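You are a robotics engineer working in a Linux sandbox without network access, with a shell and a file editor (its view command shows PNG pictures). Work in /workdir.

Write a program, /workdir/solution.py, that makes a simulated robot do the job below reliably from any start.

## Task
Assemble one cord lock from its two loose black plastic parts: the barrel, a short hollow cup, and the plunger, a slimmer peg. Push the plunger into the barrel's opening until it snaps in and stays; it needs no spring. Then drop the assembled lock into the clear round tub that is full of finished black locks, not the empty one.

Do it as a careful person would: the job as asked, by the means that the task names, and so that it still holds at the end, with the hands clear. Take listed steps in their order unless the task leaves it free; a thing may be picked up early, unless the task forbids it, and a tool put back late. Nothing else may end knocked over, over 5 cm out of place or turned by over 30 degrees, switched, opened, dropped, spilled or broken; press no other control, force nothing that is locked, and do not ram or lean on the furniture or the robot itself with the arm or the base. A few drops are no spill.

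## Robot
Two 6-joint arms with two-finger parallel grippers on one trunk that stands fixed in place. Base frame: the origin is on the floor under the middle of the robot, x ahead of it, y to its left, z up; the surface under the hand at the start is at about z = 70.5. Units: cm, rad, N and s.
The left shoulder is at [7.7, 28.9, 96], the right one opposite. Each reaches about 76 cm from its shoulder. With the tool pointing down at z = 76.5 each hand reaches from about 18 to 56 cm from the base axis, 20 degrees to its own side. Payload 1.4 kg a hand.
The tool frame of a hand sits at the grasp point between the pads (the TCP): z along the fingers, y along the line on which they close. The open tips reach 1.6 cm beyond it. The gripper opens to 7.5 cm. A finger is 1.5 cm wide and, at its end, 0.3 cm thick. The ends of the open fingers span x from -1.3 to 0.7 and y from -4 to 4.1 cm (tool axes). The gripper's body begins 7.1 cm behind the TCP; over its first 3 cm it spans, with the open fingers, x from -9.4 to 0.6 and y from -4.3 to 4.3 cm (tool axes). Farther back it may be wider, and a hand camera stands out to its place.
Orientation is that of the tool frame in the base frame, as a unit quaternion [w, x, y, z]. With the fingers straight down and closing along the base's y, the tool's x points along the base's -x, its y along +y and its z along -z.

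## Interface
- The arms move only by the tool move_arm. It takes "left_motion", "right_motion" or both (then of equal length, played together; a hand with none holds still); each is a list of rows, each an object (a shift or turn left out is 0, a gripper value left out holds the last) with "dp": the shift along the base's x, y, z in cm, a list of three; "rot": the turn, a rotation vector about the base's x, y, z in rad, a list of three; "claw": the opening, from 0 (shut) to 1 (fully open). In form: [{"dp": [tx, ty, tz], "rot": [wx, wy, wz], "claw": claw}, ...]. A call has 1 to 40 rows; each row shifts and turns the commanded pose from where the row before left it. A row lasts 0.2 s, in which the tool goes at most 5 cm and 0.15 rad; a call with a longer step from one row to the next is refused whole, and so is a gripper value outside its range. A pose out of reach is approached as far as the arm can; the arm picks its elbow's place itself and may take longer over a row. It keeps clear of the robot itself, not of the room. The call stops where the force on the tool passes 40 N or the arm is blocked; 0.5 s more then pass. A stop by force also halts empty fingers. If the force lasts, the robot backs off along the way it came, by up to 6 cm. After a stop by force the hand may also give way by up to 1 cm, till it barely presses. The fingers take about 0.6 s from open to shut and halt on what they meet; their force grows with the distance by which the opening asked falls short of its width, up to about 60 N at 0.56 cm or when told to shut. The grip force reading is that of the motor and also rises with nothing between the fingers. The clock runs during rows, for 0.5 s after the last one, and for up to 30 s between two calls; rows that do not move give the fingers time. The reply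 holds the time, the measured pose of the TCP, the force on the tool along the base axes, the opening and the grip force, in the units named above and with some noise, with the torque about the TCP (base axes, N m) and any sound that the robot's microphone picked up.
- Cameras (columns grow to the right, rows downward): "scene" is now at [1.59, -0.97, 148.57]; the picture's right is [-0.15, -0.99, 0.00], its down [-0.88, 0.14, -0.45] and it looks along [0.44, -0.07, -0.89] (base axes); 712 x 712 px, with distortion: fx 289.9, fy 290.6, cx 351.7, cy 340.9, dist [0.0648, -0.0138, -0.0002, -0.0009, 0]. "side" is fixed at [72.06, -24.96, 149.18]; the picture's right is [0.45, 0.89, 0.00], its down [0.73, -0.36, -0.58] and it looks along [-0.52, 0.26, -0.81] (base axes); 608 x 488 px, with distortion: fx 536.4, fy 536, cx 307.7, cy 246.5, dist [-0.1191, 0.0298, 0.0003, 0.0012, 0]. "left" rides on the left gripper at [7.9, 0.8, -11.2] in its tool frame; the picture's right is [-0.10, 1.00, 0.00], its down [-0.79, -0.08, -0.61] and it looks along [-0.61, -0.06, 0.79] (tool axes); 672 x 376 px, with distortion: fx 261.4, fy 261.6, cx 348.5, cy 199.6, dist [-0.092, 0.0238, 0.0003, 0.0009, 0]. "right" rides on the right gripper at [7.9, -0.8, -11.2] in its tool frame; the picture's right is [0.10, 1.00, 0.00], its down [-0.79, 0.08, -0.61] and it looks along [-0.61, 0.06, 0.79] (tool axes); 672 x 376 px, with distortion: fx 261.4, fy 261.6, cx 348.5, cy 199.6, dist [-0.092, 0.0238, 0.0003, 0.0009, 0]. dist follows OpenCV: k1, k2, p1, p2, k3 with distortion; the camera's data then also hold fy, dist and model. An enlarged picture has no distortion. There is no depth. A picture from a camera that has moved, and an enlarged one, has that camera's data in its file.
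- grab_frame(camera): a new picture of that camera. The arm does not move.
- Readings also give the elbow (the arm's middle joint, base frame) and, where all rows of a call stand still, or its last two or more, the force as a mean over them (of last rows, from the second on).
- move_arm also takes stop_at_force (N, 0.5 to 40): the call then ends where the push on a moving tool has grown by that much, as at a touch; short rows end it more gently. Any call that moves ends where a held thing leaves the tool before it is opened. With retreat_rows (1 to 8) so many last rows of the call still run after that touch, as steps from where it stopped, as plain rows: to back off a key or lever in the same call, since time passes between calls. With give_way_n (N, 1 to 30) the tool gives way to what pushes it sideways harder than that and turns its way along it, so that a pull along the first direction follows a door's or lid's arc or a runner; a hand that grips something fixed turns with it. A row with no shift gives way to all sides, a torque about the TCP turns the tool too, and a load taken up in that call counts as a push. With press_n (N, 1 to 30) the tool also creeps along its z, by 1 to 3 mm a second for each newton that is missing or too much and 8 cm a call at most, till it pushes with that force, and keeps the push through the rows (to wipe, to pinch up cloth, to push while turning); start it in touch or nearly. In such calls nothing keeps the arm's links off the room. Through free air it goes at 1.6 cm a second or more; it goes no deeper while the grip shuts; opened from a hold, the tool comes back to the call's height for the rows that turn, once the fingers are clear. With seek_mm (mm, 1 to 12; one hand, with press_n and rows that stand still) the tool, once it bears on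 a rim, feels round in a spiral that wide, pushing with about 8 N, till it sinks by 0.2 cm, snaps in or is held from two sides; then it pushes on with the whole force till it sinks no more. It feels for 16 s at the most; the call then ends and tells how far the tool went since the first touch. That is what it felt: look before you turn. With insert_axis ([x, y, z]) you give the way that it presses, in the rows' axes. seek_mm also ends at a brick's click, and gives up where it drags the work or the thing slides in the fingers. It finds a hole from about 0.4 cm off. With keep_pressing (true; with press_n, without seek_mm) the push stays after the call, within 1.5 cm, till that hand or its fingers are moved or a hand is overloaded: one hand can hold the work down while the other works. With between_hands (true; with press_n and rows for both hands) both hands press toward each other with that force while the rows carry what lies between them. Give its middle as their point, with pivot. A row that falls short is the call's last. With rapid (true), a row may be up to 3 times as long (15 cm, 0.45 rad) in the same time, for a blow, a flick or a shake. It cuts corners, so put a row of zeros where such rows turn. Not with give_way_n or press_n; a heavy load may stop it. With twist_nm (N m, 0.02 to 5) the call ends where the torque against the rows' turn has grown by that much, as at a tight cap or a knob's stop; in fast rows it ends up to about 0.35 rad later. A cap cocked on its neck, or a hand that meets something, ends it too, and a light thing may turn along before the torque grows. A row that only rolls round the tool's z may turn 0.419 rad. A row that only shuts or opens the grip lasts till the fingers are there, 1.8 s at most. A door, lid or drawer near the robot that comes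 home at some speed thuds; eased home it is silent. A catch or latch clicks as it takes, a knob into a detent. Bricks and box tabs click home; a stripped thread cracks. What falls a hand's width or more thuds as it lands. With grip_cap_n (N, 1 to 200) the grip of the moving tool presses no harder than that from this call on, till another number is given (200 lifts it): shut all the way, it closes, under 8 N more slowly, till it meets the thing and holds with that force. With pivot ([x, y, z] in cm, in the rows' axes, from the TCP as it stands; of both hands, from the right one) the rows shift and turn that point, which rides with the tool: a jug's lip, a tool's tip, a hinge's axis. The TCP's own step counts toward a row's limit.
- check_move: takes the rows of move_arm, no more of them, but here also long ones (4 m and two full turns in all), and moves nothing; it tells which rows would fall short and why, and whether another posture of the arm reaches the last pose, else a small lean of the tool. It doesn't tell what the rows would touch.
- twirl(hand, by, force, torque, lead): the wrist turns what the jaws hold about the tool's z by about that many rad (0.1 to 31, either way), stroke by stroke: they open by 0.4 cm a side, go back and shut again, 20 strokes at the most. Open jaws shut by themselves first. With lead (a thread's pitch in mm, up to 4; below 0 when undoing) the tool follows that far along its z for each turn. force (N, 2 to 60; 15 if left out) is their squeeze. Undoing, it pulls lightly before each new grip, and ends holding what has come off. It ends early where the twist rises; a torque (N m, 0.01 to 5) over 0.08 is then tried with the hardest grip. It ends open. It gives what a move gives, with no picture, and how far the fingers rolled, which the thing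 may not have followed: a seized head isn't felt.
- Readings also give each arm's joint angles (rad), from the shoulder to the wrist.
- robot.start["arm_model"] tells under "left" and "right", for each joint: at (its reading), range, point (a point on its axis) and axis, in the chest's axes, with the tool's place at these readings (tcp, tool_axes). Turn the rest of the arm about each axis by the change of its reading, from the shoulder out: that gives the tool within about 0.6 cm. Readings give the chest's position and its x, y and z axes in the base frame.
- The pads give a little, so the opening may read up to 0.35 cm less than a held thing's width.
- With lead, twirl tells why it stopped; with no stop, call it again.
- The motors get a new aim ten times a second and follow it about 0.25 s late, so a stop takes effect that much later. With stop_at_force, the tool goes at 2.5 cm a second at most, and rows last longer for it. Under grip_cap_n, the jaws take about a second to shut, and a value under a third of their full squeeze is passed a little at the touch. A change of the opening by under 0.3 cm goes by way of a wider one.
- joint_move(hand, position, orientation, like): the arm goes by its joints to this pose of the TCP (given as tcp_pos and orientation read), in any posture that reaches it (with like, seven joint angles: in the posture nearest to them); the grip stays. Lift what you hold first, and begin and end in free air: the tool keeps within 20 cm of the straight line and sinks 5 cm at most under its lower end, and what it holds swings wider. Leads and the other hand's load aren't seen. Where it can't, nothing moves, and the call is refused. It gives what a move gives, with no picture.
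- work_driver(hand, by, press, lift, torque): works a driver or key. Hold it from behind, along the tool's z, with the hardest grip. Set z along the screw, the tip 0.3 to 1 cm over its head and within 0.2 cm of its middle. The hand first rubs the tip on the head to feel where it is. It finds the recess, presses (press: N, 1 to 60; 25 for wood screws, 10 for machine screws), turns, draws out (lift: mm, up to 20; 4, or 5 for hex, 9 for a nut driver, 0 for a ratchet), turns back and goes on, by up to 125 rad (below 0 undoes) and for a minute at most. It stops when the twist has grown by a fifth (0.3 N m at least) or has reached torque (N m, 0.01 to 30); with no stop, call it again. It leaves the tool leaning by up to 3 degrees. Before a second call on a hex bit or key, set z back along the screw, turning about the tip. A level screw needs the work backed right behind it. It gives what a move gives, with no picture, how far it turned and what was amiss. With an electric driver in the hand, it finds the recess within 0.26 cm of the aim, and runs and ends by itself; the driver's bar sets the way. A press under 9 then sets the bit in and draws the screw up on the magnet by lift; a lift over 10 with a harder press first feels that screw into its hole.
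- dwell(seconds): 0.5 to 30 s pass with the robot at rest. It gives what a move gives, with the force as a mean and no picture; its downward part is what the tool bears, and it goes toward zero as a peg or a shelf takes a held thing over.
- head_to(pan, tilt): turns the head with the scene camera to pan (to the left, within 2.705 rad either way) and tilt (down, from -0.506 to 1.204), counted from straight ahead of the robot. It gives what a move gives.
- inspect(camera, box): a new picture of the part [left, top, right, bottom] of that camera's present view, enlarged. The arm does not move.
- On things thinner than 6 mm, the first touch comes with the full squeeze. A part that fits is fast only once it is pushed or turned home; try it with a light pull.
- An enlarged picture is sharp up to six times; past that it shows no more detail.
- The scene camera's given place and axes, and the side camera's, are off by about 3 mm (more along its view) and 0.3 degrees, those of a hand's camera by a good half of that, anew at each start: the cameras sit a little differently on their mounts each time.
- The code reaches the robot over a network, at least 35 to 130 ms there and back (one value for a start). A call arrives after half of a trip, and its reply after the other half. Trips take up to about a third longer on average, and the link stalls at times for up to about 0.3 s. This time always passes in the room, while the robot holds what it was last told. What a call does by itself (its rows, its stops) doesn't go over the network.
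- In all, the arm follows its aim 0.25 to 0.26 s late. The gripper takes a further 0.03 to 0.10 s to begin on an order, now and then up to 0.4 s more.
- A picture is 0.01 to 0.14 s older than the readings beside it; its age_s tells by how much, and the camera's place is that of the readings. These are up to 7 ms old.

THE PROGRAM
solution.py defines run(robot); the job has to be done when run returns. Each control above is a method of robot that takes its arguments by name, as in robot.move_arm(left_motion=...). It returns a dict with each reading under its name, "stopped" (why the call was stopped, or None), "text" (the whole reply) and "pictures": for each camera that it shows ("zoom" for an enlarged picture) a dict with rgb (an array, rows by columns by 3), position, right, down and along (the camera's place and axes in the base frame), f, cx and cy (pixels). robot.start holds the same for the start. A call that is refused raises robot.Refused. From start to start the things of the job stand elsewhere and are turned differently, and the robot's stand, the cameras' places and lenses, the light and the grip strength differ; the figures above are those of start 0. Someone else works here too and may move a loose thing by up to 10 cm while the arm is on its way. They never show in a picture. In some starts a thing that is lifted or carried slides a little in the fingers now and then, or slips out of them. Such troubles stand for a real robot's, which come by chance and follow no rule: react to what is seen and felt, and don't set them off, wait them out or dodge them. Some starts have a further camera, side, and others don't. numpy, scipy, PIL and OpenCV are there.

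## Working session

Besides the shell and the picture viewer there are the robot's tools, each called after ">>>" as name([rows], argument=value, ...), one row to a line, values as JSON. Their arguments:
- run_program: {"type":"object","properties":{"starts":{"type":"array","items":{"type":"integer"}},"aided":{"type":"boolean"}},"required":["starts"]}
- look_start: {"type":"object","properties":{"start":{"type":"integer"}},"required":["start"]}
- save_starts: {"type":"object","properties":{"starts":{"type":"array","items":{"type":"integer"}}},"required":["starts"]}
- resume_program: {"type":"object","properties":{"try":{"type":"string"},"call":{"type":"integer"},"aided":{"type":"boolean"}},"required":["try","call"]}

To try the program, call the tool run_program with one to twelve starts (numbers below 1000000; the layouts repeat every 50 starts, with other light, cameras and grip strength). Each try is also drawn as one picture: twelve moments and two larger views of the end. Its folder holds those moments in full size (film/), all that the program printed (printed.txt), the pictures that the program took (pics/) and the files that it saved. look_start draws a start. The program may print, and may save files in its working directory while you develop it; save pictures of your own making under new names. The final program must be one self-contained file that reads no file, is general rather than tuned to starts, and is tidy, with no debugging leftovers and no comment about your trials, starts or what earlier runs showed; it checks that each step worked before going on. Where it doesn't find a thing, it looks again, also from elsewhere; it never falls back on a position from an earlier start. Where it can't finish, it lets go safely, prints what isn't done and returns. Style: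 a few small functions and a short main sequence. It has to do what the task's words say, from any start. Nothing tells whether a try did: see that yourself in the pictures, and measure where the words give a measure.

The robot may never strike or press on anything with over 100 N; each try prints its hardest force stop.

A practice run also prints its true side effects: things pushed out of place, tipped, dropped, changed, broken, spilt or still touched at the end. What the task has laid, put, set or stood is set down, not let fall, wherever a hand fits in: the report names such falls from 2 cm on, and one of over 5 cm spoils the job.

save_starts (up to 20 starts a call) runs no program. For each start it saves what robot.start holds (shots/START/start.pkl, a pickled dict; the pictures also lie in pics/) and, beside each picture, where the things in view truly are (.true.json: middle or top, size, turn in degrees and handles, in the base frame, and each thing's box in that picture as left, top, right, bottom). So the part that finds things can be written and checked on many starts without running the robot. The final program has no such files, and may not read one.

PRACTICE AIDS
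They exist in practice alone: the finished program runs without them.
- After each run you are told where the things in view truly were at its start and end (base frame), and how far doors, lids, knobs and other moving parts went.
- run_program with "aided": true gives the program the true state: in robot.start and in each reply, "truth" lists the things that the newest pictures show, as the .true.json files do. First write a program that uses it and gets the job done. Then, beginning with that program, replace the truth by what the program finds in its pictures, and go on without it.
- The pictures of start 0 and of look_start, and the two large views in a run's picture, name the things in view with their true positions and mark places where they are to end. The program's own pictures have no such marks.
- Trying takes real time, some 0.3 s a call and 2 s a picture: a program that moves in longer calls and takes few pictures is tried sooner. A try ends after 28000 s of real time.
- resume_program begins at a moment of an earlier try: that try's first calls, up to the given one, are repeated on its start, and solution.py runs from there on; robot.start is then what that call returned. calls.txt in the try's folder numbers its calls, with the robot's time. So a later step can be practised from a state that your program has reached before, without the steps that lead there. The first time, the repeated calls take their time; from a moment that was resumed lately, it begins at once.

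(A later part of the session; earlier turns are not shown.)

```bash
cd /workdir && sed -n 1,520p main.py
```

```text
"""Assembles one cord lock and puts it into the tub of finished locks.

The head camera finds the things. The left hand's camera then measures each part by fitting its outline, and steers
the grip, the way into the bore and the check of the snap. Lengths are in cm, angles in rad, forces in N.
"""
from collections import namedtuple
from contextlib import suppress

import cv2
import numpy as np
from scipy.ndimage import map_coordinates
from scipy.spatial.transform import Rotation

UP = np.array([0.0, 0.0, 1.0])
TABLE = 70.5
WORKPLACE = np.array([48.0, 2.0, TABLE])  # the middle of the head camera's search
TUB_RADIUS, TUB_RIM, TUB_FILL = 6.8, 6.6, 4.2  # heights above the table
CELL = 0.15  # grid of the table's chart
LOOKOUTS = (None, None, (36, 15), (38, -4), (48, 10))  # whence to look after each vain search; None is the head
SWERVES = (0, 0, 0, -0.3, 0.3) * 3  # for each attempt, the hand's heading beside straight out from the shoulder

JOINTS = [0, 1, 3, 4, 5, 6]  # the joints that move
STIFFNESS = np.array([8000, 8000, 8000, 1050, 1000, 1000])  # N cm / rad
FINE = [1, 3, 4]  # shoulder, wrist pitch and wrist yaw make the small moves
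CREEP, PLAY = 0.1, np.array([1.8, 0.6])  # their least step; the play that friction leaves to the first two
FINGERTIP = np.array([0.55, 0.0, 1.6])  # the fingers' corner on the camera's side, in tool axes
TILTS = (0.6, 0.65, 0.7, 0.75, 0.8, 0.85, 0.9, 0.95)  # outward tilts of the tool, for a view from the side
FROM_ABOVE = (-0.5, -0.3, -0.1, 0.1, 0.3)  # tilts at which its camera looks down more steeply
TILT_RANGE = (-0.66, 1.0)  # beyond it the gripper's body or its camera comes too near the table
TRUNK = 21.5  # the hand's camera stays ahead of this x
LEAN = 0.3  # of the plunger while its edge goes into the bore
ROLL = 1.2  # of the tool over the tub, so that the lock lands on its round side

LENGTH = 1.5  # of either part
SEAT = 0.69  # how deep the plunger sits once it has snapped in
ENTERED, WELL_IN = 0.42, 0.55  # depths from which on it cannot be resting on the rim, and cannot climb out
GRIP_HEIGHT, LOWEST_GRIP = 1.03, 0.82  # of the fingers' corner above the plunger's tip; lower, it would meet the barrel
BY_THE_END, BY_THE_BALL = (-0.25, 0, -0.23), (-0.45, 0, -0.25)  # where a fallen part is held, from that corner
LYING = 1.47  # between a lying part's axis and the vertical

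# The parts are bodies of revolution: convex solids given as (radius, height) pairs, and the slants in which they rest.
Shape = namedtuple("Shape", "name solids bore slants")
BALL = [(.527, 0), (.719, .193), (.831, .467), (.907, .74), (.856, .994), (.674, 1.328), (.507, LENGTH)]
SHAFT, HEAD = [(.38, 0), (.405, .03), (.405, 1.3)], [(.525, 1.24), (.546, 1.37), (.495, LENGTH)]
SEATED_BALL = [(radius, height + SEAT - LENGTH) for radius, height in BALL]
BARREL = Shape("barrel", [BALL], [(.459, LENGTH)], (0, 1.07, 1.57, 2.07, np.pi))
PLUNGER = Shape("plunger", [SHAFT, HEAD], None, (0, LYING, np.pi))
LOCK = Shape("lock", [SEATED_BALL, SHAFT, HEAD], None, (0, 1.8))  # measured from the plunger's tip
SHAPES = (BARREL, PLUNGER, LOCK)


class Setback(Exception):
    """A step did not work out."""


class NotFound(Setback):
    """A thing was not seen."""


class BadGrip(Setback):
    """What the fingers hold has to be set down and gripped anew."""


# ---------------------------------------------------------------- geometry

def unit(v):
    return np.asarray(v, float) / np.linalg.norm(v)


def turn(vector):
    return cv2.Rodrigues(np.asarray(vector, float))[0]


def rotvec(matrix):
    return Rotation.from_matrix(matrix).as_rotvec()


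def swing(a, b):
    """The shortest turn that takes direction a to direction b."""
    normal = np.cross(a, b) + [1e-12, 0, 0]
    return turn(unit(normal) * np.arctan2(np.linalg.norm(normal), np.dot(a, b)))


def heading(yaw):
    return np.array([np.cos(yaw), np.sin(yaw), 0.0])


def attitude(yaw, tilt):
    """Tool axes with the fingers tilted from straight down toward this heading, closing across it."""
    return turn([0, 0, yaw]) @ turn([0, -tilt, 0]) @ np.diag([-1.0, 1.0, -1.0])


def apart(a, b):
    return np.linalg.norm((a - b)[..., :2], axis=-1)


class Part(namedtuple("Part", "shape foot axis")):
    """A shape with the middle of its lower end and its direction."""

    def at(self, height):
        return self.foot + height * self.axis

    def placed(self, origin, axes):
        return Part(self.shape, origin + axes @ self.foot, axes @ self.axis)

    def relative(self, origin, axes):
        return Part(self.shape, axes.T @ (self.foot - origin), axes.T @ self.axis)

    def points(self, profile):
        angles = np.linspace(0, 2 * np.pi, 40, endpoint=False)
        rings = [np.c_[r * np.cos(angles), r * np.sin(angles), np.full(40, h)] for r, h in profile]
        return self.foot + np.vstack(rings) @ swing(UP, self.axis).T

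    def slant(self):
        return np.arccos(np.clip(self.axis[2], -1, 1))

    def lowest(self):
        return self.points(sum(self.shape.solids, []))[:, 2].min()


def resting(shape, spot):
    """The ways in which a part may stand or lie at a spot."""
    axes = [np.sin(slant) * heading(yaw) + np.cos(slant) * UP for slant in shape.slants
            for yaw in np.linspace(0, 2 * np.pi, 12 if 0 < slant < np.pi else 1, endpoint=False)]
    return [Part(shape, spot - np.mean(shape.solids[0], axis=0)[1] * axis, axis) for axis in axes]


# ---------------------------------------------------------------- pictures

class View:
    """A picture with its camera; `hidden` marks the pixels that are known to show something else."""

    def __init__(self, picture):
        self.rgb = picture["rgb"]
        self.eye = np.array(picture["position"], float)
        self.axes = Rotation.from_matrix(np.transpose([picture[k] for k in ("right", "down", "along")])).as_matrix()
        self.f, self.centre = picture["f"], np.array([picture["cx"], picture["cy"]])
        self.dist = picture.get("dist", [0, 0])
        self.light = cv2.GaussianBlur(np.sqrt(self.rgb[..., 0] + np.float32(4)), (0, 0), 1.0)
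        self.hidden = np.zeros(self.light.shape, np.uint8)

    def changed(self, **fields):
        other = View.__new__(View)
        other.__dict__.update(self.__dict__, **fields)
        return other

    def project(self, points):
        v = (points - self.eye) @ self.axes
        xy = v[..., :2] / v[..., 2:]
        r2 = (xy ** 2).sum(-1, keepdims=True)
        return xy * (1 + self.dist[0] * r2 + self.dist[1] * r2 ** 2) * self.f + self.centre

    def ray(self, uv):
        """The direction through a pixel of an enlarged picture, with depth 1."""
        return self.axes @ np.append((uv - self.centre) / self.f, 1.0)

    def depth(self, point):
        return (point - self.eye) @ self.axes[:, 2]

    def hull(self, points):
        return points[cv2.convexHull(self.project(points).astype(np.float32), returnPoints=False)[:, 0]]

    def mask(self, solids):
        mask = np.zeros(self.light.shape, np.uint8)
        for points in solids:
            cv2.fillConvexPoly(mask, np.int32(self.project(self.hull(points)) * 16), 1, shift=4)
        return mask

    def silhouette(self, part):
        return self.mask([part.points(profile) for profile in part.shape.solids])

    def without(self, part):
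        return self.changed(hidden=self.hidden | cv2.dilate(self.silhouette(part), np.ones((7, 7))))


def enlarge(robot, camera, lens, points, zoom):
    """A new picture of the camera's view round one or more points, enlarged as far as they all stay in it."""
    size, uv = np.array(lens.rgb.shape[1::-1]), lens.project(np.atleast_2d(points))
    half = size / 2 * np.clip((np.ptp(uv, axis=0) / size).max(), 1 / zoom, 1)
    middle = np.clip((uv.min(0) + uv.max(0)) / 2, half, size - half)
    box = np.r_[middle - half, middle + half].clip(0).tolist()
    return View(robot.inspect(camera=camera, box=box)["pictures"]["zoom"])


def peaks(score, least, spacing):
    """The places (row, column) where the score is highest, in falling order."""
    score = score.copy()
    while score.max() > least:
        row, column = np.unravel_index(score.argmax(), score.shape)
        yield row, column
        cv2.circle(score, (column, row), int(spacing), -1, -1)


# ---------------------------------------------------------------- measuring a part by its outline

def outline(view, points):
    """Evenly spaced points of a convex solid's outline, with their outward normals in the picture."""
    points = view.hull(points)
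    points = np.vstack([points, points[:1]])
    sides = np.diff(view.project(points), axis=0)
    lengths = np.linalg.norm(sides, axis=1)
    ends = np.r_[0, np.cumsum(lengths)]
    along = np.arange(0, ends[-1], 2.5)
    k = np.searchsorted(ends, along, side="right") - 1
    share = ((along - ends[k]) / lengths[k])[:, None]
    return points[k] * (1 - share) + points[k + 1] * share, np.c_[sides[k, 1], -sides[k, 0]] / lengths[k, None]


def edges(view, uv, normals, reach):
    """Where along each normal the picture brightens most, and how strongly."""
    steps = np.arange(-reach - 0.5, reach + 0.6, 0.5)
    spots = uv[:, None] + steps[:, None] * normals[:, None]
    values = map_coordinates(view.light, [spots[..., 1], spots[..., 0]], order=1, mode="nearest")
    rise, steps = values[:, 2:] - values[:, :-2], steps[1:-1]
    k = np.argmax(rise * (1 - 0.5 * (steps / reach) ** 2), axis=1).clip(1, len(steps) - 2)
    a, b, c = (rise[np.arange(len(k)), k + d] for d in (-1, 0, 1))
    return steps[k] + 0.5 * np.clip(0.5 * (a - c) / np.minimum(a - 2 * b + c, -1e-6), -1, 1), b


def misfit(view, part, reach, with_bore):
    """For the visible points of the outline: how they shift with the part, how far off the edges lie, which count."""
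    inside = cv2.erode(view.silhouette(part), np.ones((5, 5)))
    contours = [(solid, 0.3, view.hidden | inside) for solid in part.shape.solids]
    if with_bore and part.shape.bore and part.axis @ unit(view.eye - part.foot) > 0.15:
        contours.append((part.shape.bore, 0.08, view.hidden))
    results = []
    for profile, least, hidden in contours:
        points, normals = outline(view, part.points(profile))
        uv = view.project(points)
        seen = map_coordinates(hidden, uv.T[::-1], order=0, cval=1) == 0
        if profile in (BALL, SEATED_BALL) or (profile is not part.shape.bore and abs(part.axis[2]) < 0.3):
            middle = part.at(np.mean(profile, axis=0)[1])
            seen &= points[:, 2] > middle[2] - 0.1  # an underside is lost in mirroring and shadow
        points, normals, uv = points[seen], normals[seen], uv[seen]
        miss, strength = edges(view, uv, normals, reach)
        nudges = [*np.eye(3)] + [np.cross(d, points - part.foot) for d in np.eye(3)]
        slopes = [((view.project(points + 0.01 * d) - uv) * normals).sum(1) * 100 for d in nudges]
        results.append((np.transpose(slopes), miss, strength > least))
    return [np.concatenate(column) for column in zip(*results)]


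def fit(view, guess, sway=0.1):
    """Fits a part's outline to the picture's edges: (share of the outline that was found, part)."""
    part, prior = guess, np.diag([2, 2, 2, 4 / sway, 4 / sway, 1 / sway])
    for scale in (1, 1, .7, .5, .35, .25, .2, .15, .15):
        reach = max(2.0, 0.2 * scale * view.f / view.depth(part.foot))
        slopes, miss, clear = misfit(view, part, reach, with_bore=scale < 1)
        pull = prior @ np.r_[guess.foot - part.foot, np.cross(part.axis, guess.axis)]
        change = np.zeros(6)
        for _ in range(5):
            weight = clear / (1 + ((miss - slopes @ change) / (0.4 + 3 * scale ** 2)) ** 2)
            change = np.linalg.solve(slopes.T * weight @ slopes + prior ** 2, slopes.T * weight @ miss + prior @ pull)
        part = Part(part.shape, part.foot + change[:3].clip(-1, 1), turn(change[3:]) @ part.axis)
    return np.sum(clear & (np.abs(miss) < 1.6)) / max(len(miss), 40), part


def matches(view, guess, slack):
    """Slides a part's silhouette over the picture, by up to slack: the parts at the places that are darkest for it."""
    depth, uv = view.depth(guess.foot), view.project(guess.foot)
    if depth < 5 or np.abs(uv - view.centre).max() > 3 * view.f:
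        return
    shrink = min(1.0, 24 * depth / view.f)
    light = np.log(np.where(view.hidden, np.median(view.light), view.light))
    light = cv2.resize(light, None, fx=shrink, fy=shrink, interpolation=cv2.INTER_AREA)
    stamp = view.changed(f=view.f * shrink, centre=(view.centre - uv) * shrink + 70, light=np.zeros((141, 141)))
    inside = stamp.silhouette(guess)
    ring = cv2.dilate(inside, np.ones((7, 7))) - inside
    score = cv2.filter2D(light, -1, np.float32(ring / ring.sum() - inside / inside.sum()))
    rows, columns = np.indices(score.shape)
    pixels = stamp.f / depth
    score[np.hypot(columns - uv[0] * shrink, rows - uv[1] * shrink) > slack * pixels] = 0
    for row, column in peaks(score, max(0.06, 0.5 * score.max()), pixels):
        yield guess._replace(foot=view.eye + depth * view.ray((np.array([column, row]) + 0.5) / shrink - 0.5))


def likeness(view, part):
    """How well the picture's darkness agrees with a part's black body and its still blacker bore."""
    model, pixels = view.silhouette(part), view.f / view.depth(part.foot)
    light = np.log(np.minimum(view.light, np.median(view.light)))
    near = cv2.dilate(model, np.ones((int(1.6 * pixels),) * 2)) > view.hidden
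    if part.shape.bore and part.axis @ (view.eye - part.at(LENGTH)) > 0:
        bore = view.mask([part.points(part.shape.bore)])
        without_wire = cv2.morphologyEx(light, cv2.MORPH_OPEN, np.ones((int(0.3 * pixels),) * 2))
        model, light = model + bore, np.where(bore, without_wire, light)
    return -np.corrcoef(model[near], light[near])[0, 1]


def measure(view, guesses, slack, least=0.7):
    """The part that fits best, from guesses of how it stands; None if none shows this least share of its outline."""
    fits = [fit(view, start) for guess in guesses for start in matches(view, guess, slack)]
    scores = [(likeness(view, part) + 0.15 * share + 0.06 * part.axis[2], part)
              for share, part in fits if share > least]
    note(view, fits, scores)  #dbg
    return max([(0.7, None)] + scores, key=lambda score: score[0])[1]


# ---------------------------------------------------------------- finding things on the table

def chart(view, height):
    """The picture spread out on a level plane above the table: (places, colours, where they are known)."""
    x, y = np.meshgrid(np.arange(18, 84, CELL), np.arange(-42, 44, CELL), indexing="ij")
    places = np.dstack([x, y, np.full_like(x, TABLE + height)])
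    layers = np.float32(np.dstack([view.rgb, 1 - view.hidden]))
    layers = cv2.remap(layers, np.float32(view.project(places)), None, cv2.INTER_LINEAR)
    return places, layers[..., :3], (layers[..., 3] > 0.9) & (view.depth(places) > 0)


def ring_mean(image, inner, outer, sector=None):
    n = int(outer / CELL) + 1
    x, y = np.mgrid[-n:n + 1, -n:n + 1] * CELL
    kernel = (np.hypot(x, y) >= inner) & (np.hypot(x, y) <= outer)
    if sector is not None:
        kernel &= np.arctan2(y, x) // (np.pi / 4) % 8 == sector
    return cv2.filter2D(image, -1, np.float32(kernel / kernel.sum()))


def room_in(mask):
    """How far each place of the chart lies inside a mask."""
    return cv2.distanceTransform(np.pad(np.uint8(mask), 1), cv2.DIST_L2, 5)[1:-1, 1:-1] * CELL


def find_tubs(view):
    """The middles of the clear tubs' rims: (all of them, those with black contents)."""
    places, colours, known = chart(view, TUB_RIM)
    pale = np.uint8(np.clip(150 * colours[..., 2] / (colours[..., 0] + 8), 0, 255))
    ridge = np.clip((np.float32(pale) - cv2.medianBlur(pale, 13)) / 9, -1, 1) * known
    rims = list(peaks(ring_mean(ridge, TUB_RADIUS - 0.15, TUB_RADIUS + 0.15), 0.42, 10 / CELL))
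    dark = known & (ring_mean(colours[..., 0], 0, 3) < 0.45 * np.median(colours[known, 0]))
    return [places[at] for at in rims], [places[at] for at in rims if dark[at]]


def find_wood(colours, known):
    """Masks of the bare wood and of the whole table."""
    red, green, blue = cv2.split(colours)
    yellow = cv2.blur((green - blue) / (red + 8), (5, 5))
    wood = cv2.morphologyEx(np.uint8(yellow > 0.7 * np.median(yellow[known])), cv2.MORPH_OPEN, np.ones((9, 9)))
    contour = max(cv2.findContours(wood, cv2.RETR_EXTERNAL, cv2.CHAIN_APPROX_SIMPLE)[0], key=cv2.contourArea)
    return wood, cv2.fillConvexPoly(np.zeros_like(wood), cv2.convexHull(contour), 1)


def in_the_open(view, place, tubs):
    """Whether a place is seen past the tubs and not through one."""
    sight = place + np.outer(np.linspace(0, TUB_FILL + 1, 4), (view.eye - place) / (view.eye - place)[2])
    return all(apart(sight, tub).min() > TUB_RADIUS for tub in tubs)


def find_spots(view, tubs, shoulder):
    """The small black things on the table, the plainest first: (those as wide as a barrel, the slimmer ones)."""
    places, colours, known = chart(view, LENGTH / 2)
    table = (room_in(find_wood(colours, known)[1] & known) > 1.8) & (apart(places, shoulder) < 76)
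    light = np.log(np.maximum(colours[..., 0] / np.median(colours[known, 0]), 0.2))
    core, flank = ring_mean(light, 0, 0.4), ring_mean(light, 0.55, 0.85)
    around = np.sort([ring_mean(light, 1.4, 2.0, sector) for sector in range(8)], axis=0)[1]
    contrast, wide, slim = (around - (2 * core + flank) / 3) * table, [], []
    for at in peaks(contrast, 0.3, 1.5 / CELL):
        if in_the_open(view, places[at], tubs) and (core[at] < -1.15 or contrast[at] > 0.65):
            (wide if flank[at] - core[at] < 0.3 * (around[at] - core[at]) else slim).append(places[at])
            print("spot", places[at], "core %.2f flank %.2f around %.2f" % (core[at], flank[at], around[at]))  #dbg
    return wide, slim


def find_bare_place(view, shoulder):
    """The place in front of the shoulder that has the most bare table round it."""
    places, colours, known = chart(view, 0)
    handy = (np.abs(apart(places, shoulder) - 38) < 5) & (np.abs(places[..., 1] - shoulder[1]) < 6)
    return places[handy][room_in(find_wood(colours, known)[0] & known)[handy].argmax()]


def head_view(robot, point, focus):
    """The head camera's picture round a point, enlarged to this focal length."""
    lens = View(robot.grab_frame(camera="scene")["pictures"]["scene"])
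    return enlarge(robot, "scene", lens, point, focus / lens.f)


class Scene:
    """What was last seen on the table; `height` is the table's height by the arm's own readings."""

    def __init__(self):
        self.tubs, self.full, self.wide, self.slim = [], [], [], []
        self.bare, self.height = None, TABLE


# ---------------------------------------------------------------- the arm

class Arm:
    """One arm with its model and its camera.

    `aim` is its commanded pose and `lag` how far it comes to rest from that. `skew` is the turn that makes up for the
    error of its readings. `held` is the part in its fingers, in tool axes; `locked` tells whether the parts are joined.
    """

    def __init__(self, robot, side):
        self.robot, self.side, self.reply = robot, side, robot.start
        model, chest = robot.start["arm_model"][side], np.array(robot.start["chest position"])
        self.zero, self.range = np.array(model["at"])[JOINTS], np.array(model["range"])[JOINTS]
        self.pivots = np.array(model["point"])[JOINTS] + chest
        self.hinges = [unit(model["axis"][j]) for j in JOINTS]
        self.rest = model["tcp"] + chest, Rotation.from_matrix(np.transpose(model["tool_axes"])).as_matrix()
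        self.aim = tcp, axes = self.pose()
        self.lens = View(robot.start["pictures"][side])
        self.mount = axes.T @ (self.lens.eye - tcp), axes.T @ self.lens.axes
        self.shoulder, self.tip, self.skew, self.lag = self.pivots[0], FINGERTIP, np.eye(3), 0.4 * UP
        self.held, self.locked, self.swerve = None, False, 0

    def read(self, name):
        return np.array(self.reply[f"{self.side}_{name}"])

    def pose(self):
        return self.read("tcp_pos"), Rotation.from_quat(np.roll(self.read("orientation"), -1)).as_matrix()

    def bearing(self, point):
        return np.arctan2(*(point - self.shoulder)[1::-1])

    def forward(self, angles):
        """The tool's place, axes and Jacobian at these joint angles."""
        rot, shift, pivots, hinges = np.eye(3), np.zeros(3), [], []
        for pivot, hinge, angle in zip(self.pivots, self.hinges, angles - self.zero):
            pivots.append(rot @ pivot + shift)
            hinges.append(rot @ hinge)
            rot = rot @ turn(hinge * angle)
            shift = pivots[-1] - rot @ pivot
        tcp = rot @ self.rest[0] + shift
        return tcp, rot @ self.rest[1], np.vstack([np.cross(hinges, tcp - pivots).T, np.transpose(hinges)])

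    def solve(self, tcp, axes, margin=0.0):
        """The joint angles for a pose, or None if it is out of reach."""
        angles = self.zero
        for _ in range(40):
            at, rot, jacobian = self.forward(angles)
            error = np.r_[tcp - at, 20 * rotvec(axes @ rot.T)]
            if np.linalg.norm(error) < 1e-3:
                return angles
            jacobian[3:] *= 20
            step = np.linalg.solve(jacobian.T @ jacobian + 0.05 * np.eye(6), jacobian.T @ error)
            angles = angles + step * min(1, 0.4 / np.abs(step).max())
            angles = np.clip(angles, self.range[:, 0] + margin, self.range[:, 1] - margin)
        return None

    def move(self, *poses, claw=None, step=3.0, wait=1):
        """Sends the tool along straight lines through the poses (place, axes)."""
        rows = []
        for tcp, axes in poses:
            shift, spin = tcp - self.aim[0], rotvec(axes @ self.aim[1].T)
            count = int(max(np.linalg.norm(shift) / step, np.linalg.norm(spin) / min(0.12, 0.2 * step))) + 1
            rows += [{"dp": (shift / count).tolist(), "rot": (spin / count).tolist()} for _ in range(count)]
            self.aim = tcp, axes
        rows += [{"dp": [0, 0, 0]} for _ in range(wait)]
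        if claw is not None:
            rows[0]["claw"] = claw
        for first in range(0, len(rows), 40):
            self.reply = self.robot.move_arm(**{f"{self.side}_motion": rows[first:first + 40]})
            CALLS[0] += 1  #dbg
            heard = self.reply.get("heard") or ""
            self.locked = (self.locked or "snap" in heard) and "pop" not in heard
            if heard: print("HEARD" if heard != "snap" else "heard", heard, self.reply["time_s"])  #dbg
            if self.reply["stopped"] or "out of reach" in self.reply["text"]:
                print("stop", first, len(rows), self.aim[0], self.pose()[0], self.read("joint angles"), self.reply["text"][:500])  #dbg
                self.aim = self.pose()
                raise Setback(f"the arm stopped: {self.reply['stopped'] or 'out of reach'}")
        if self.held and self.read("gripper_width") < 0.4:
            self.held = None
            raise Setback("the fingers are empty")

    def rise(self, height, **options):
        tcp, axes = self.aim
        self.move((np.r_[tcp[:2], self.pose()[0][2] + height], axes), **options)

    def lower(self, tcp, axes):
        """Comes down on a pose from above, so that the joints' friction leaves the same lag as the time before."""
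        self.move((tcp - self.lag + 2.5 * UP, axes), (tcp - self.lag + 2.2 * UP, axes), step=1.5, wait=0)
        self.move((tcp - self.lag, axes), step=0.7)
        self.lag = self.lag + 0.8 * (self.pose()[0] - tcp)

    def angles(self, pose=None):
        """The joint angles of a pose, or of the commanded one."""
        angles = self.solve(*(pose or self.aim))
        if angles is None:
            raise Setback("the hand is at the end of its reach")
        return angles

    def strokes(self, point):
        """How a point in tool axes moves for each rad that the shoulder, the wrist's pitch or its yaw turns alone."""
        _, axes, jacobian = self.forward(self.angles())
        return (jacobian[:3] + np.cross(jacobian[3:].T, axes @ point).T)[:, FINE]

    def nudge(self, point, shift, tolerance):
        """Shifts a point in tool axes a little. Shoulder and pitch creep on until they have done their shares."""
        strokes = self.strokes(point)
        levers = np.linalg.norm(strokes, axis=0)
        angles, start = self.angles(), self.pose()[0]
        wanted = np.linalg.solve(strokes / levers, shift)
        steps, spent = np.array([0, 0, 0.7 * abs(wanted[2])]), np.zeros(3)
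        while True:
            done = np.linalg.solve(self.strokes(np.zeros(3)), self.pose()[0] - start) * levers
            left = (np.sign(wanted) * (wanted - done))[:2]
            steps[:2] = np.maximum(0.5 * left, CREEP) * (left > tolerance) * ((spent - np.abs(wanted))[:2] < PLAY)
            if not steps.any():
                return
            angles[FINE] += np.sign(wanted) * steps / levers
            self.move(self.forward(angles)[:2], step=0.4, wait=0)
            steps, spent = np.zeros(3), spent + steps

    def look(self, points, zoom):
        """An enlarged picture round some points, with the tool's pose and with the fingers marked as hidden."""
        tcp, axes = self.pose()
        lens = self.lens.changed(eye=tcp + axes @ self.mount[0], axes=axes @ self.mount[1])
        view = enlarge(self.robot, self.side, lens, points, zoom)
        axes = view.axes @ self.mount[1].T
        view.tool = view.eye - axes @ self.mount[0], axes
        gap = self.read("gripper_width") / 2
        finger = np.array([[x, gap + y, z] for x, y, z in [
            (.05, -.1, .12), (.05, .45, .12), (-1.3, -.1, .12), (-1.3, .45, .12),
            (.1, -.1, -6), (.1, 2.2, -6), (-6, -.1, -6), (-6, 2.2, -6)]])
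        view.hidden = view.mask([view.tool[0] + (self.tip + finger * [1, side, 1]) @ axes.T for side in (1, -1)])
        return view


def fingertip_ray(view, corner):
    """The direction in which the camera sees the end of the finger that should lie at this corner."""
    left, top = np.int32(view.project(corner)) - [40, 30]
```

```bash
cd /workdir && sed -n 520,1100p main.py
```

```text
    left, top = np.int32(view.project(corner)) - [40, 30]
    patch = view.light[top:top + 70, left:left + 80]
    dark = patch < (np.percentile(patch, 3) + np.percentile(patch, 70)) / 2
    labels = cv2.connectedComponents(dark.astype(np.uint8))[1]
    finger = labels == np.bincount(labels[-1], dark[-1]).argmax()
    end = np.flatnonzero(finger.any(1))[0]
    return unit(view.ray(np.array([left + np.nonzero(finger[end:end + 7])[1].mean(), top + end - 0.5])))


def find_fingertips(arm):
    """Measures, over bare table, where the open fingers' corners lie as the hand's camera sees them."""
    for place in ([36, 38], [42, 44], [38, 30]):
        arm.move((np.r_[place, TABLE + 16], attitude(0, 0.2)), claw=1.0, step=4, wait=2)
        view = arm.look(arm.pose()[0] + arm.pose()[1] @ FINGERTIP, 3.5)
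        tcp, axes = view.tool
        rows, sides = [], []
        for side in (1, -1):
            corner = tcp + axes @ (FINGERTIP + [0, side * (arm.read("gripper_width") / 2 + 0.16), 0])
            ray = fingertip_ray(view, corner)
            rows.extend(np.eye(3) - np.outer(ray, ray))
            sides.extend(rows[-3:] @ (view.eye - corner))
        shift = np.linalg.lstsq(rows, sides, rcond=None)[0]
        print("tip", axes.T @ shift, np.abs(rows @ shift - sides).max())  #dbg
        if np.linalg.norm(shift) < 1.2 and np.abs(rows @ shift - sides).max() < 0.03:
            arm.tip = FINGERTIP + axes.T @ shift
            return


# ---------------------------------------------------------------- getting about

def stance(arm, spot, tubs, choices, roll=0):
    """Tool axes for the first (heading, tilt) that lets the hand work at a spot, clear of tubs and trunk; or None."""
    for yaw, tilt in choices:
        axes, ahead = attitude(yaw, tilt) @ arm.skew @ turn([0, 0, roll]), heading(yaw)
        places = spot - axes @ arm.tip + [0.9 * ahead, -ahead, 3.5 * UP - 4 * axes[:, 2], 8 * UP]
        clear = all(apart(tub, spot - back * ahead) > TUB_RADIUS + 3.5 for tub in tubs for back in (8, 12, 16))
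        clear = clear and (places + axes @ arm.mount[0])[:, 0].min() > TRUNK
        if clear and all(arm.solve(place, axes, margin=0.08) is not None for place in places):
            return axes
    return None


def facing(arm, spot, tubs, tilts, roll=0):
    """A stance with the first of these tilts that will do, and as near the arm's favoured swerve as may be."""
    swerves = sorted((0, .3, -.3, .6, -.6, .9, -.9), key=lambda swerve: abs(swerve - arm.swerve))
    return stance(arm, spot, tubs, [(arm.bearing(spot) + swerve, tilt) for tilt in tilts for swerve in swerves], roll)


def travel(arm, tcp, axes, tubs, **options):
    """Goes to a pose on a way that curves round the shoulder and passes over the tubs in between."""
    here, rot = arm.aim[0] - arm.shoulder, arm.aim[1]
    sweep = (arm.bearing(tcp) - arm.bearing(arm.aim[0])) * UP
    shift, spin = turn(-sweep) @ (tcp - arm.shoulder) - here, rotvec(turn(-sweep) @ axes @ rot.T)
    way = [(arm.shoulder + turn(k * sweep) @ (here + k * shift), turn(k * sweep) @ turn(k * spin) @ rot)
           for k in np.linspace(0, 1, 7)]
    hand = [place - back * tool[:, 2] for place, tool in way for back in (0, 8, 16)]
    if any(apart(point, tub) < TUB_RADIUS + 5 for point in hand for tub in tubs):
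        way = [(np.maximum(place, [-np.inf, -np.inf, TABLE + TUB_RIM + 6.5]), tool) for place, tool in way]
    arm.move(*[pose for pose in way if arm.solve(*pose) is not None], (tcp, axes), **options)


def park(arm, scene):
    """Takes the hand out of the head camera's view; with a part in it, it stays low over bare table."""
    if arm.held:
        axes = attitude(0, TILTS[0])
        travel(arm, scene.bare + 5 * UP - axes @ arm.tip, axes, scene.tubs)
    else:
        side = np.sign(arm.shoulder[1])
        travel(arm, np.array([22, 50 * side, TABLE + 28]), attitude(0.9 * side, 0.1), scene.tubs, step=4)


def survey(arm, scene, lookout=None):
    """Finds the tubs and the loose parts with the head camera, or else with the hand's camera from a lookout."""
    park(arm, scene)
    view = head_view(arm.robot, WORKPLACE, 800)
    scene.tubs, scene.full = find_tubs(view)
    if not arm.held:
        scene.bare = find_bare_place(view, arm.shoulder)
    if lookout:
        travel(arm, np.r_[lookout, TABLE + 20], attitude(0, 0.15), scene.tubs)
        view = arm.look(np.r_[lookout, TABLE], zoom=1)
        view = view.without(arm.held.placed(*view.tool)) if arm.held else view
        scene.full = scene.full or find_tubs(view)[1]
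    scene.wide, scene.slim = find_spots(view, scene.tubs, arm.shoulder)


def glimpse(arm, guesses, wanted=SHAPES):
    """Searches the hand camera's wider view for a part, and once more without it if it is not of a wanted shape."""
    view = arm.look(guesses[0].at(LENGTH / 2), zoom=3)
    view = view.without(arm.held.placed(*view.tool)) if arm.held else view
    keep(view, guesses)  #dbg
    guesses = guesses + [guess._replace(foot=guess.foot + 2.5 * unit(guess.foot - view.eye)) for guess in guesses]
    part = measure(view, guesses, slack=3.5)
    return measure(view.without(part), guesses, slack=3.5) if part and part.shape not in wanted else part


def find_part(arm, scene, shapes, spots, tilts):
    """Takes the hand to one spot after another until what its camera sees there is most like one of these shapes."""
    possible = SHAPES if LOCK in shapes else (BARREL, PLUNGER)
    for spot in spots[:3]:
        axes = facing(arm, spot, scene.tubs, tilts)
        if axes is None:
            continue
        hover = spot + (3.5 if arm.held else 2) * UP - axes @ (arm.tip + [0, 0, 4])
        travel(arm, hover, axes, scene.tubs, claw=None if arm.held else 1.0)
        part = glimpse(arm, [guess for shape in possible for guess in resting(shape, spot)], shapes)
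        if part and part.shape in shapes and abs(part.lowest() - TABLE) < 2.5:
            scene.height = part.lowest()
            return part
    raise NotFound(f"no {shapes[0].name} is to be seen within reach")


# ---------------------------------------------------------------- gripping and letting go

def grip(arm, scene, part, axes, height, inset=(0, 0, 0)):
    """Grips a part and lifts it. Its axis, at this height, comes to lie by inset from the fingers' corner."""
    if axes is None:
        raise Setback(f"the {part.shape.name} is out of reach")
    point = arm.tip + inset
    travel(arm, part.at(height) + 3.5 * UP - axes @ point, axes, [], claw=0.5 if part.shape is LOCK else 0.33)
    part = glimpse(arm, [part])
    if part:
        arm.lower(part.at(height) + 1.2 * UP - axes @ point, axes)
    for _ in range(25):
        view = part and arm.look(part.at(LENGTH / 2), zoom=5.5)
        part = part and measure(view, [part], slack=1.2, least=0.45)
        if part is None:
            raise Setback("the part has gone from under the fingers")
        miss = part.at(height) - view.tool[0] - view.tool[1] @ point
        print("grip miss", miss, "calls", CALLS[0])  #dbg
        if np.hypot(*miss[:2]) < 0.13 and abs(miss[2]) < 0.1:
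            arm.held, scene.height = part.relative(*view.tool), part.lowest()
            arm.move(claw=0, wait=6)
            arm.rise(3.5, step=1)
            return
        arm.nudge(point, miss, np.array([0.06, 0.06]))
    raise Setback("the fingers do not come to rest at the part")


def check_grip(arm, view=None):
    """Measures anew how the plunger sits in the fingers."""
    view = view or arm.look(arm.held.placed(*arm.pose()).at(LENGTH / 2), zoom=5.5)
    plunger = arm.held.placed(*view.tool)
    axes = [turn(angle * view.tool[1][:, 1]) @ plunger.axis for angle in (-0.6, -0.3, 0.3, 0.6)]
    turned = [Part(PLUNGER, plunger.at(1.3) - 1.3 * axis, axis) for axis in axes]
    plunger = measure(view, [plunger], slack=0.8) or measure(view, turned, slack=0.8)
    if plunger is None or plunger.shape is not PLUNGER:
        raise BadGrip("the plunger is not where it should be in the fingers")
    arm.held = plunger.relative(*view.tool)
    print(" held", arm.held.foot, arm.held.axis, "width", arm.read("gripper_width"), "h %.2f" % ((arm.tip - arm.held.foot) @ arm.held.axis))  #dbg
    if (arm.tip - arm.held.foot) @ arm.held.axis < LOWEST_GRIP:
        raise BadGrip("the plunger sits too deep in the fingers")


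def upright_tilt(arm):
    """The tool's tilt at which the held part is upright."""
    return np.arctan2(-arm.held.axis[0], -arm.held.axis[2])


def resting_tilt(arm):
    """The tool's tilt at which the held part will stand, if the grip allows it, or else lie."""
    tilts = (upright_tilt(arm) + np.array([0, LYING, -LYING]) + np.pi) % (2 * np.pi) - np.pi
    beyond = np.abs(tilts - np.clip(tilts, *TILT_RANGE))
    if beyond[0] < 0.15:
        return np.clip(tilts[0], *TILT_RANGE)
    return np.clip(tilts[1 + beyond[1:].argmin()], TILT_RANGE[0], 0.85)


def touch_down(arm):
    """Lowers the hand until the table stops it, and takes the push off again."""
    heights = []
    while len(heights) < 8 or heights[-5] - heights[-1] > 0.2:
        if len(heights) > 40:
            raise Setback("there is no table under the hand")
        arm.move((arm.aim[0] - 0.25 * UP, arm.aim[1]), wait=0)
        heights.append(arm.pose()[0][2])
    print("touch", np.round(heights, 2), arm.aim[0])  #dbg
    arm.move((arm.aim[0] + 0.7 * UP, arm.aim[1]))


def let_go(arm):
    """Opens the fingers a little, draws them back, and then opens them all the way."""
    arm.held = None
    arm.move(claw=arm.read("gripper_width") / 7.5 + 0.25, wait=5)
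    arm.move((arm.aim[0] - 3.5 * arm.aim[1][:, 2] + 2 * UP, arm.aim[1]), step=1)
    arm.move(claw=1.0, wait=4)


def set_down(arm, scene):
    """Sets the held part on bare table, with its tip as far outward as may be."""
    spot, tilt = scene.bare + UP, resting_tilt(arm)
    yaws = sorted(np.arange(-2, 2.1, 0.2),
                  key=lambda yaw: (attitude(yaw, tilt) @ arm.held.axis)[0] + 0.3 * abs(yaw - 0.1))
    axes = stance(arm, spot, scene.tubs, [(yaw, tilt) for yaw in yaws])
    print("Set down", tilt, spot, axes is not None and axes[:, 2])  #dbg
    if axes is None:
        raise Setback("there is no room to set the part down")
    park(arm, scene)
    travel(arm, spot + 4.5 * UP - axes @ arm.tip, axes, scene.tubs)
    touch_down(arm)
    shot(arm, arm.tip)  #dbg
    let_go(arm)


def along(arm, scene, part, tilts):
    """A stance with the fingers closing across a lying part, best with its tip pointing away from the hand."""
    yaw = np.arctan2(-part.axis[1], -part.axis[0])
    turns = [flip + askew for askew in (0, .25, -.25, .5, -.5, .8, -.8, 1.2, -1.2) for flip in (0, np.pi)]
    return stance(arm, part.at(LENGTH / 2), scene.tubs, [(yaw + by, tilt) for by in turns for tilt in tilts])


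# ---------------------------------------------------------------- the steps

def take_plunger(arm, scene):
    """Grips the standing plunger by its head, with a tilt that also reaches the barrel; sets a fallen one up first."""
    plunger = find_part(arm, scene, [PLUNGER, LOCK], scene.slim + scene.wide, TILTS[4:] + TILTS[:4])
    if plunger.slant() > 2.5:
        grip(arm, scene, plunger, facing(arm, plunger.foot, scene.tubs, TILTS[5:]), 0.4, inset=BY_THE_END)
        raise BadGrip("the plunger stands on its head")
    if plunger.slant() > 0.6:
        grip(arm, scene, plunger, along(arm, scene, plunger, (0.8, 0.55, 0.3, 0.9)), 1.3, inset=BY_THE_END)
        raise BadGrip("the plunger has fallen over")
    axes = arm.pose()[1]
    arm.skew = axes.T @ swing(UP, plunger.axis) @ axes
    tilts = [tilt for tilt in TILTS
             if all(facing(arm, spot, scene.tubs, [tilt - 0.15]) is not None for spot in scene.wide[:1])]
    grip(arm, scene, plunger, facing(arm, plunger.at(GRIP_HEIGHT), scene.tubs, tilts or TILTS[::-1]), GRIP_HEIGHT)
    arm.held = arm.held._replace(shape=PLUNGER)
    check_grip(arm)


def take_lock(arm, scene):
    """Picks a lock that has slipped from the fingers up by its barrel."""
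    lock = find_part(arm, scene, [LOCK], scene.wide + scene.slim, TILTS)
    grip(arm, scene, lock, along(arm, scene, lock, TILTS[::2]), SEAT - LENGTH / 2, inset=BY_THE_BALL)


def take_barrel(arm, scene):
    """Picks a fallen barrel up, in place of the plunger, so that it can be stood on its foot."""
    set_down(arm, scene)
    survey(arm, scene)
    barrel = find_part(arm, scene, [BARREL], scene.wide + scene.slim, FROM_ABOVE + TILTS)
    if barrel.slant() < 0.6:
        raise Setback("the barrel stands after all")
    grip(arm, scene, barrel, along(arm, scene, barrel, (0.8, 0.55, 0.3, 0.9)), LENGTH / 2, inset=BY_THE_BALL)


def carrying(arm, point, axes):
    """The tool's pose that puts the held plunger's tip at a point."""
    return point - axes @ arm.held.foot, axes


def sight_barrel(arm, barrel, slack):
    """Measures the barrel past the held plunger: (barrel or None, view)."""
    view = arm.look([barrel.at(-0.3), arm.held.placed(*arm.pose()).at(LENGTH + 0.5)], zoom=5)
    return measure(view.without(arm.held.placed(*view.tool)), [barrel], slack), view


def sight_depth(arm, barrel, slack=1.2):
    """Looks how deep the held plunger is in the barrel, 0 if it is not in it: (depth, barrel or None)."""
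    barrel, view = sight_barrel(arm, barrel, slack)
    if barrel is None:
        return 0, None
    share, plunger = fit(view.without(barrel), arm.held.placed(*view.tool), sway=0.03)
    axis, sight = unit(barrel.axis + plunger.axis), unit(plunger.foot - view.eye)
    gap = plunger.at(LENGTH) - barrel.at(LENGTH / 2)
    height, far, aside = np.linalg.solve(np.transpose([axis, sight, unit(np.cross(sight, axis))]), gap)
    draw('d', view.without(barrel), plunger)  #dbg
    print("depth %.3f far %.3f aside %.3f share %.2f" % (1.5 * LENGTH - height, far, aside, share), "angle %.1f" % np.degrees(np.arccos(barrel.axis @ plunger.axis)), plunger.relative(*view.tool).at(LENGTH) - arm.held.at(LENGTH))  #dbg
    in_line = share > 0.3 and -0.8 < far < 0.45 and abs(aside) < 0.15
    return 1.5 * LENGTH - height if in_line else 0, barrel


def leaned(arm, barrel, axes):
    """Tool axes in which the plunger leans outward from the barrel's axis, as far as the table and the wrist allow."""
    upright = swing(axes @ arm.held.axis, barrel.axis) @ axes
    for lean in np.linspace(np.clip(TILT_RANGE[1] - upright_tilt(arm), 0, LEAN), 0, 4):
        axes = turn(-lean * upright[:, 1]) @ upright
        if arm.solve(*carrying(arm, barrel.at(LENGTH), axes), margin=0.08) is not None:
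            print("lean", lean)  #dbg
            return axes
    raise BadGrip("the barrel is out of reach with this grip")


def line_up(arm, barrel, axes, offset):
    """Brings the plunger's tip onto the arc on which the wrist's pitch alone takes it into the bore.

    Gives the barrel, the arc's direction and the distance along it. The aim lies by offset beyond the bore's middle.
    """
    outward = unit(np.cross(axes[:, 1], barrel.axis))
    arm.lower(*carrying(arm, barrel.at(LENGTH + 1.3) + 0.8 * outward, axes))
    for tolerance in np.linspace(0.04, 0.08, 40):
        barrel, view = sight_barrel(arm, barrel, slack=1.2)
        if barrel is None:
            raise Setback("the barrel has gone from under the plunger")
        check_grip(arm, view.without(barrel))
        way = unit(arm.strokes(arm.held.foot)[:, 1])
        side = unit(np.cross(way, UP))
        miss = barrel.at(LENGTH) + offset * outward - arm.held.placed(*view.tool).foot
        ahead = miss @ barrel.axis / (way @ barrel.axis)
        rest = miss - ahead * way
        print("entry ahead %.3f radial %.3f side %.3f" % (ahead, rest @ outward, rest @ side), "calls", CALLS[0], arm.held.foot)  #dbg
        in_line = ahead < 0.7 and abs(rest @ outward) < 0.1
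        if in_line and abs(rest @ side) < tolerance:
            return barrel, way, ahead
        shift = rest @ side * side if in_line else miss - max(0.5, 0.4 * ahead) * way
        arm.nudge(arm.held.foot, shift, np.array([0.07, 0.15]))
    raise Setback("the plunger does not come to rest over the bore")


def enter(arm, barrel, axes, offset):
    """Swings the leaning plunger's tip into the bore. Gives the barrel, or None if the tip has missed."""
    barrel, way, ahead = line_up(arm, barrel, leaned(arm, barrel, axes), offset)
    for stroke in (ahead - 0.45 / way[2], 0.3, 0.3):
        arm.nudge(arm.held.foot, stroke * way, np.array([np.inf, 0.05]))
        depth, barrel = sight_depth(arm, barrel)
        if not 0 < depth < WELL_IN:
            break
    return barrel if depth >= ENTERED else None


def pushing(arm, pose, force):
    """The aim at which the plunger's tip pushes with this force: each joint is set ahead by what it will give."""
    angles = arm.angles(pose)
    _, axes, jacobian = arm.forward(angles)
    return arm.forward(angles + jacobian.T @ np.r_[force, np.cross(axes @ arm.held.foot, force)] / STIFFNESS)[:2]


def straighten(arm, up):
    """Sets the plunger upright in the bore under a light push. Gives the pose without the push."""
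    spin = rotvec(swing(arm.pose()[1] @ arm.held.axis, up))
    foot, shares = arm.held.placed(*arm.aim).foot, np.linspace(0.2, 1, 5)
    poses = [carrying(arm, foot - 0.1 * share * up, turn(share * spin) @ arm.aim[1]) for share in shares]
    arm.move(*[pushing(arm, pose, -min(3, 6 * share) * up) for pose, share in zip(poses, shares)], step=0.25)
    return poses[-1]


def press(arm, pose, up, most):
    """Pushes the plunger down, harder and harder until the snap is heard, and eases off again."""
    force = 3
    while force < most and not arm.locked:
        force += 1
        arm.move(pushing(arm, pose, -force * up), step=0.5, wait=0)
    print("pressed", force, arm.read("wrist_force"), arm.locked)  #dbg
    arm.move(pushing(arm, pose, -force / 2 * up), pose, step=1.5, wait=0)


def snap_in(arm, barrel):
    """Presses the entered plunger home, again if it springs back, but not if it is seen to have left the bore."""
    pose = straighten(arm, barrel.axis)
    for most in (11, 14, 18):
        depth, seen = sight_depth(arm, barrel)
        if seen and depth < ENTERED - 0.1:
            return
        press(arm, pose, barrel.axis, most)
        if arm.locked or not seen:
            return


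def holds_lock(arm):
    """Whether the barrel hangs on the lifted plunger."""
    barrel = Part(BARREL, arm.held.at(SEAT - LENGTH), arm.held.axis).placed(*arm.pose())
    return sight_depth(arm, barrel, slack=0.5)[0] > SEAT - 0.1


def assemble(arm, scene):
    """Puts the held plunger into the barrel, snaps it in and lifts the lock."""
    check_grip(arm)
    barrel = find_part(arm, scene, [BARREL], scene.wide + scene.slim, (np.clip(upright_tilt(arm), 0.4, 0.95),) + TILTS)
    if barrel.slant() > 0.6:
        take_barrel(arm, scene)
        raise BadGrip("the barrel has fallen over")
    for offset in (0.06, 0.06, -0.1, 0.2, -0.2, 0.3):
        axes = facing(arm, barrel.at(LENGTH / 2), scene.tubs, [upright_tilt(arm)])
        if axes is None or not 0.35 < upright_tilt(arm) < TILT_RANGE[1] + 0.03:
            raise BadGrip("the barrel is out of reach with this grip")
        entered = enter(arm, barrel, axes, offset)
        if entered:
            scene.height = entered.lowest()
            snap_in(arm, entered)
        arm.rise(4, step=0.7)
        arm.locked = holds_lock(arm)
        if arm.locked:
            return
        print("MISS", offset)  #dbg
        check_grip(arm)
        barrel = glimpse(arm, [entered or barrel])
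        if barrel is None:
            raise NotFound("the barrel does not stand where it was")
    raise BadGrip("the plunger does not snap in")


def over_locks(arm, spot):
    """Whether the hand's camera sees a black heap all round this spot."""
    view = arm.look(spot, zoom=1)
    places, colours, known = chart(view, TUB_FILL)
    dark = colours[..., 0] < 0.6 * np.percentile(colours[known, 0], 70)
    print("heap", dark[known & (apart(places, spot) < 2.5)].mean(), (known & (apart(places, spot) < 2.5)).sum(), np.percentile(colours[known & (apart(places, spot) < 2.5), 0], [50, 90]), np.percentile(colours[known, 0], 70))  #dbg
    return dark[known & (apart(places, spot) < 2.5)].mean() > 0.7


def let_settle(robot, tub):
    """Waits until the head camera sees nothing move in the tub."""
    after = head_view(robot, tub - 2 * UP, 1700)
    for _ in range(20):
        robot.dwell(seconds=15)
        before, after = after, head_view(robot, tub - 2 * UP, 1700)
        print("Settle %.2f" % np.abs(cv2.GaussianBlur(after.light - before.light, (0, 0), 2.5)).max())  #dbg
        if np.abs(cv2.GaussianBlur(after.light - before.light, (0, 0), 2.5)).max() < 0.8:
            return


def deliver(arm, scene):
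    """Carries the lock over the tub of finished locks, lowers it to just above them and lets go."""
    if not scene.full:
        raise NotFound("the tub of finished locks is not to be seen")
    tub, ball = scene.full[0], arm.held.at(SEAT - LENGTH / 2)
    spot = tub - 2 * heading(arm.bearing(tub))
    axes = facing(arm, spot, [], (0.4, 0.5) + TILTS, ROLL)
    if axes is None:
        raise Setback("the tub is out of reach")
    travel(arm, spot + 4 * UP - axes @ ball, axes, scene.tubs)
    if not over_locks(arm, spot):
        raise Setback("the tub is not under the hand")
    arm.lower(np.r_[spot[:2], scene.height + TUB_FILL + 2.2] - axes @ ball, axes)
    print("release", arm.pose()[0] + arm.pose()[1] @ ball, scene.height)  #dbg
    shot(arm, ball)  #dbg
    if not arm.locked:
        raise Setback("the barrel has come off")
    let_go(arm)
    park(arm, scene)
    let_settle(arm.robot, tub)


def attempt(arm, scene, lookout):
    """Does what is left of the job."""
    survey(arm, scene, lookout)
    try:
        if not arm.held:
            (take_lock if arm.locked else take_plunger)(arm, scene)
        elif arm.held.shape is PLUNGER:
            arm.locked = holds_lock(arm)
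        if not arm.locked:
            assemble(arm, scene)
    except BadGrip:
        arm.rise(2, step=1)
        set_down(arm, scene)
        raise
    deliver(arm, scene)
    survey(arm, scene)
    if scene.wide:
        raise Setback("the lock has not stayed in the tub")


def give_up(arm, scene):
    """Lets go safely and says what is not done."""
    with suppress(Setback):
        if arm.held:
            set_down(arm, scene)
        park(arm, scene)
    print("Not done:", "the lock is not known to be in the tub." if arm.locked else "no lock is assembled.")


def run(robot):
    arm, scene, searches = Arm(robot, "left"), Scene(), 0
    robot.head_to(pan=0, tilt=1.05)
    with suppress(Setback):
        park(Arm(robot, "right"), scene)
    with suppress(Setback):
        find_fingertips(arm)
    for swerve in SWERVES:
        arm.swerve = swerve
        try:
            attempt(arm, scene, LOOKOUTS[searches % len(LOOKOUTS)])
            print("Done: the lock is in the tub of finished locks.")
            return
        except (Setback, robot.Refused) as setback:
            print(f"Trying again: {setback}.")
            searches = searches + 1 if isinstance(setback, NotFound) else 0
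            with suppress(Setback):
                arm.rise(3, step=1)
    give_up(arm, scene)
```

```bash
cd /workdir && cat e_j.py dbg2.py seq.py; ls runs | tail -5; ls runs/077* | head -20
```

```text
class Stop(Exception): pass
_move=Arm.move
def move(self,*p,claw=None,**k):
    if claw==0 and not p:
        R=[]; self.held=None; self.rise(3)
        rng=np.random.default_rng(1)
        for rep in range(20):
            self.nudge(self.tip,rng.normal(0,.1,3)+np.array([[0,0,.3],[.2,0,-.3],[-.2,.1,.3],[0,0,-.3]][rep%4]),np.array([.06,.06]))
            self.look(self.pose()[0],5) if rep<0 else None
            P=[self.pose()[0]]
            for c,w in ((None,1),(None,10),(.14,1),(.33,3),(.14,1),(.33,1)):
                _move(self,claw=c,wait=w); P.append(self.pose()[0])
            R.append(np.linalg.norm(np.diff(P,axis=0),axis=1))
        np.save('R.npy',R)
        raise Stop
    return _move(self,*p,claw=claw,**k)
Arm.move=move
_run=run
def run(robot):
    try: _run(robot)
    except Stop: pass


np.set_printoptions(precision=2,suppress=True,linewidth=200)
_n=[0]
def draw(tag,view,*parts):
    im=(255*(view.rgb[...,::-1]/255.)**.6).astype(np.uint8).copy()
    e=view.hidden-cv2.erode(view.hidden,np.ones((3,3))); im[e>0]=im[e>0]//2+np.uint8([120,0,0])
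    for part in parts:
        for pr in part.shape.solids+([part.shape.bore] if part.shape.bore else []):
            for x,y in np.round(view.project(outline(view,part.points(pr))[0][::2])).astype(int):
                if 0<=y<im.shape[0] and 0<=x<im.shape[1]: im[y,x]=(0,255,0)
    _n[0]+=1; cv2.imwrite('d%03d_%s.jpg'%(_n[0],tag),im,[1,88])
def note(view,fits,scores):
    sc,part=max(scores or fits,key=lambda f:f[0],default=(0,None))
    share=[s for s,p in fits if p is part]
    draw('m',view,*([part] if part else []))
    other=[s for s,p in scores if p.shape is not part.shape or p.axis@part.axis<.85]
    print(' m%d'%_n[0],'%.2f'%(share[0] if share else 0),*((part.shape.name,part.foot,np.degrees(part.axis).round(1)) if part else ()),'score %.3f'%sc,'margin %.3f'%(sc-max(other)) if other else '')
def shot(arm,p):
    t,a=arm.pose(); draw('s',arm.look(t+a@p,2))
CALLS=[0]
import builtins
_log=open('log.txt','w')
def print(*a,**k):
    builtins.print(*a,file=_log,flush=True)
    if a and str(a[0])[:1].isupper(): builtins.print(*a)

import pickle
def keep(view,guesses):
    if len(guesses)>1: pickle.dump((view.__dict__,guesses[0].at(.75)),open('k%03d.pkl'%(_n[0]+1),'wb'))
import glob,sys
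for f in sorted(glob.glob('runs/%s_start*/log.txt'%sys.argv[1])):
    out=[]
    for l in open(f).read().splitlines():
        p=l.split()
        if l.startswith('lean'): out.append('| L%.2f'%float(p[1]))
        elif l.startswith('depth'): out.append('%s(%s)'%(p[1][:4],p[3][:5]))
        elif l.startswith('pressed'): out.append('P%s%s'%(p[1],'+' if 'True' in l else '-'))
        elif l.startswith('MISS'): out.append('MISS')
        elif l.lower().startswith('heard'): out.append(p[1])
        elif l.startswith('Trying'): out.append('<%s>'%l[14:])
        elif l.startswith(('Done','Not done')): out.append(l[:8])
    print(f.split('/')[1],' '.join(out))
077_start7177
077_start7201
077_start7205
077_start7208
077_start7221
runs/077_start7096:
R.npy
calls.txt
d001_m.jpg
d002_m.jpg
d003_m.jpg
d004_m.jpg
d005_m.jpg
film
film.png
k001.pkl
log.txt
pics
printed.txt
solution.py

runs/077_start7177:
R.npy
calls.txt
d001_m.jpg
```

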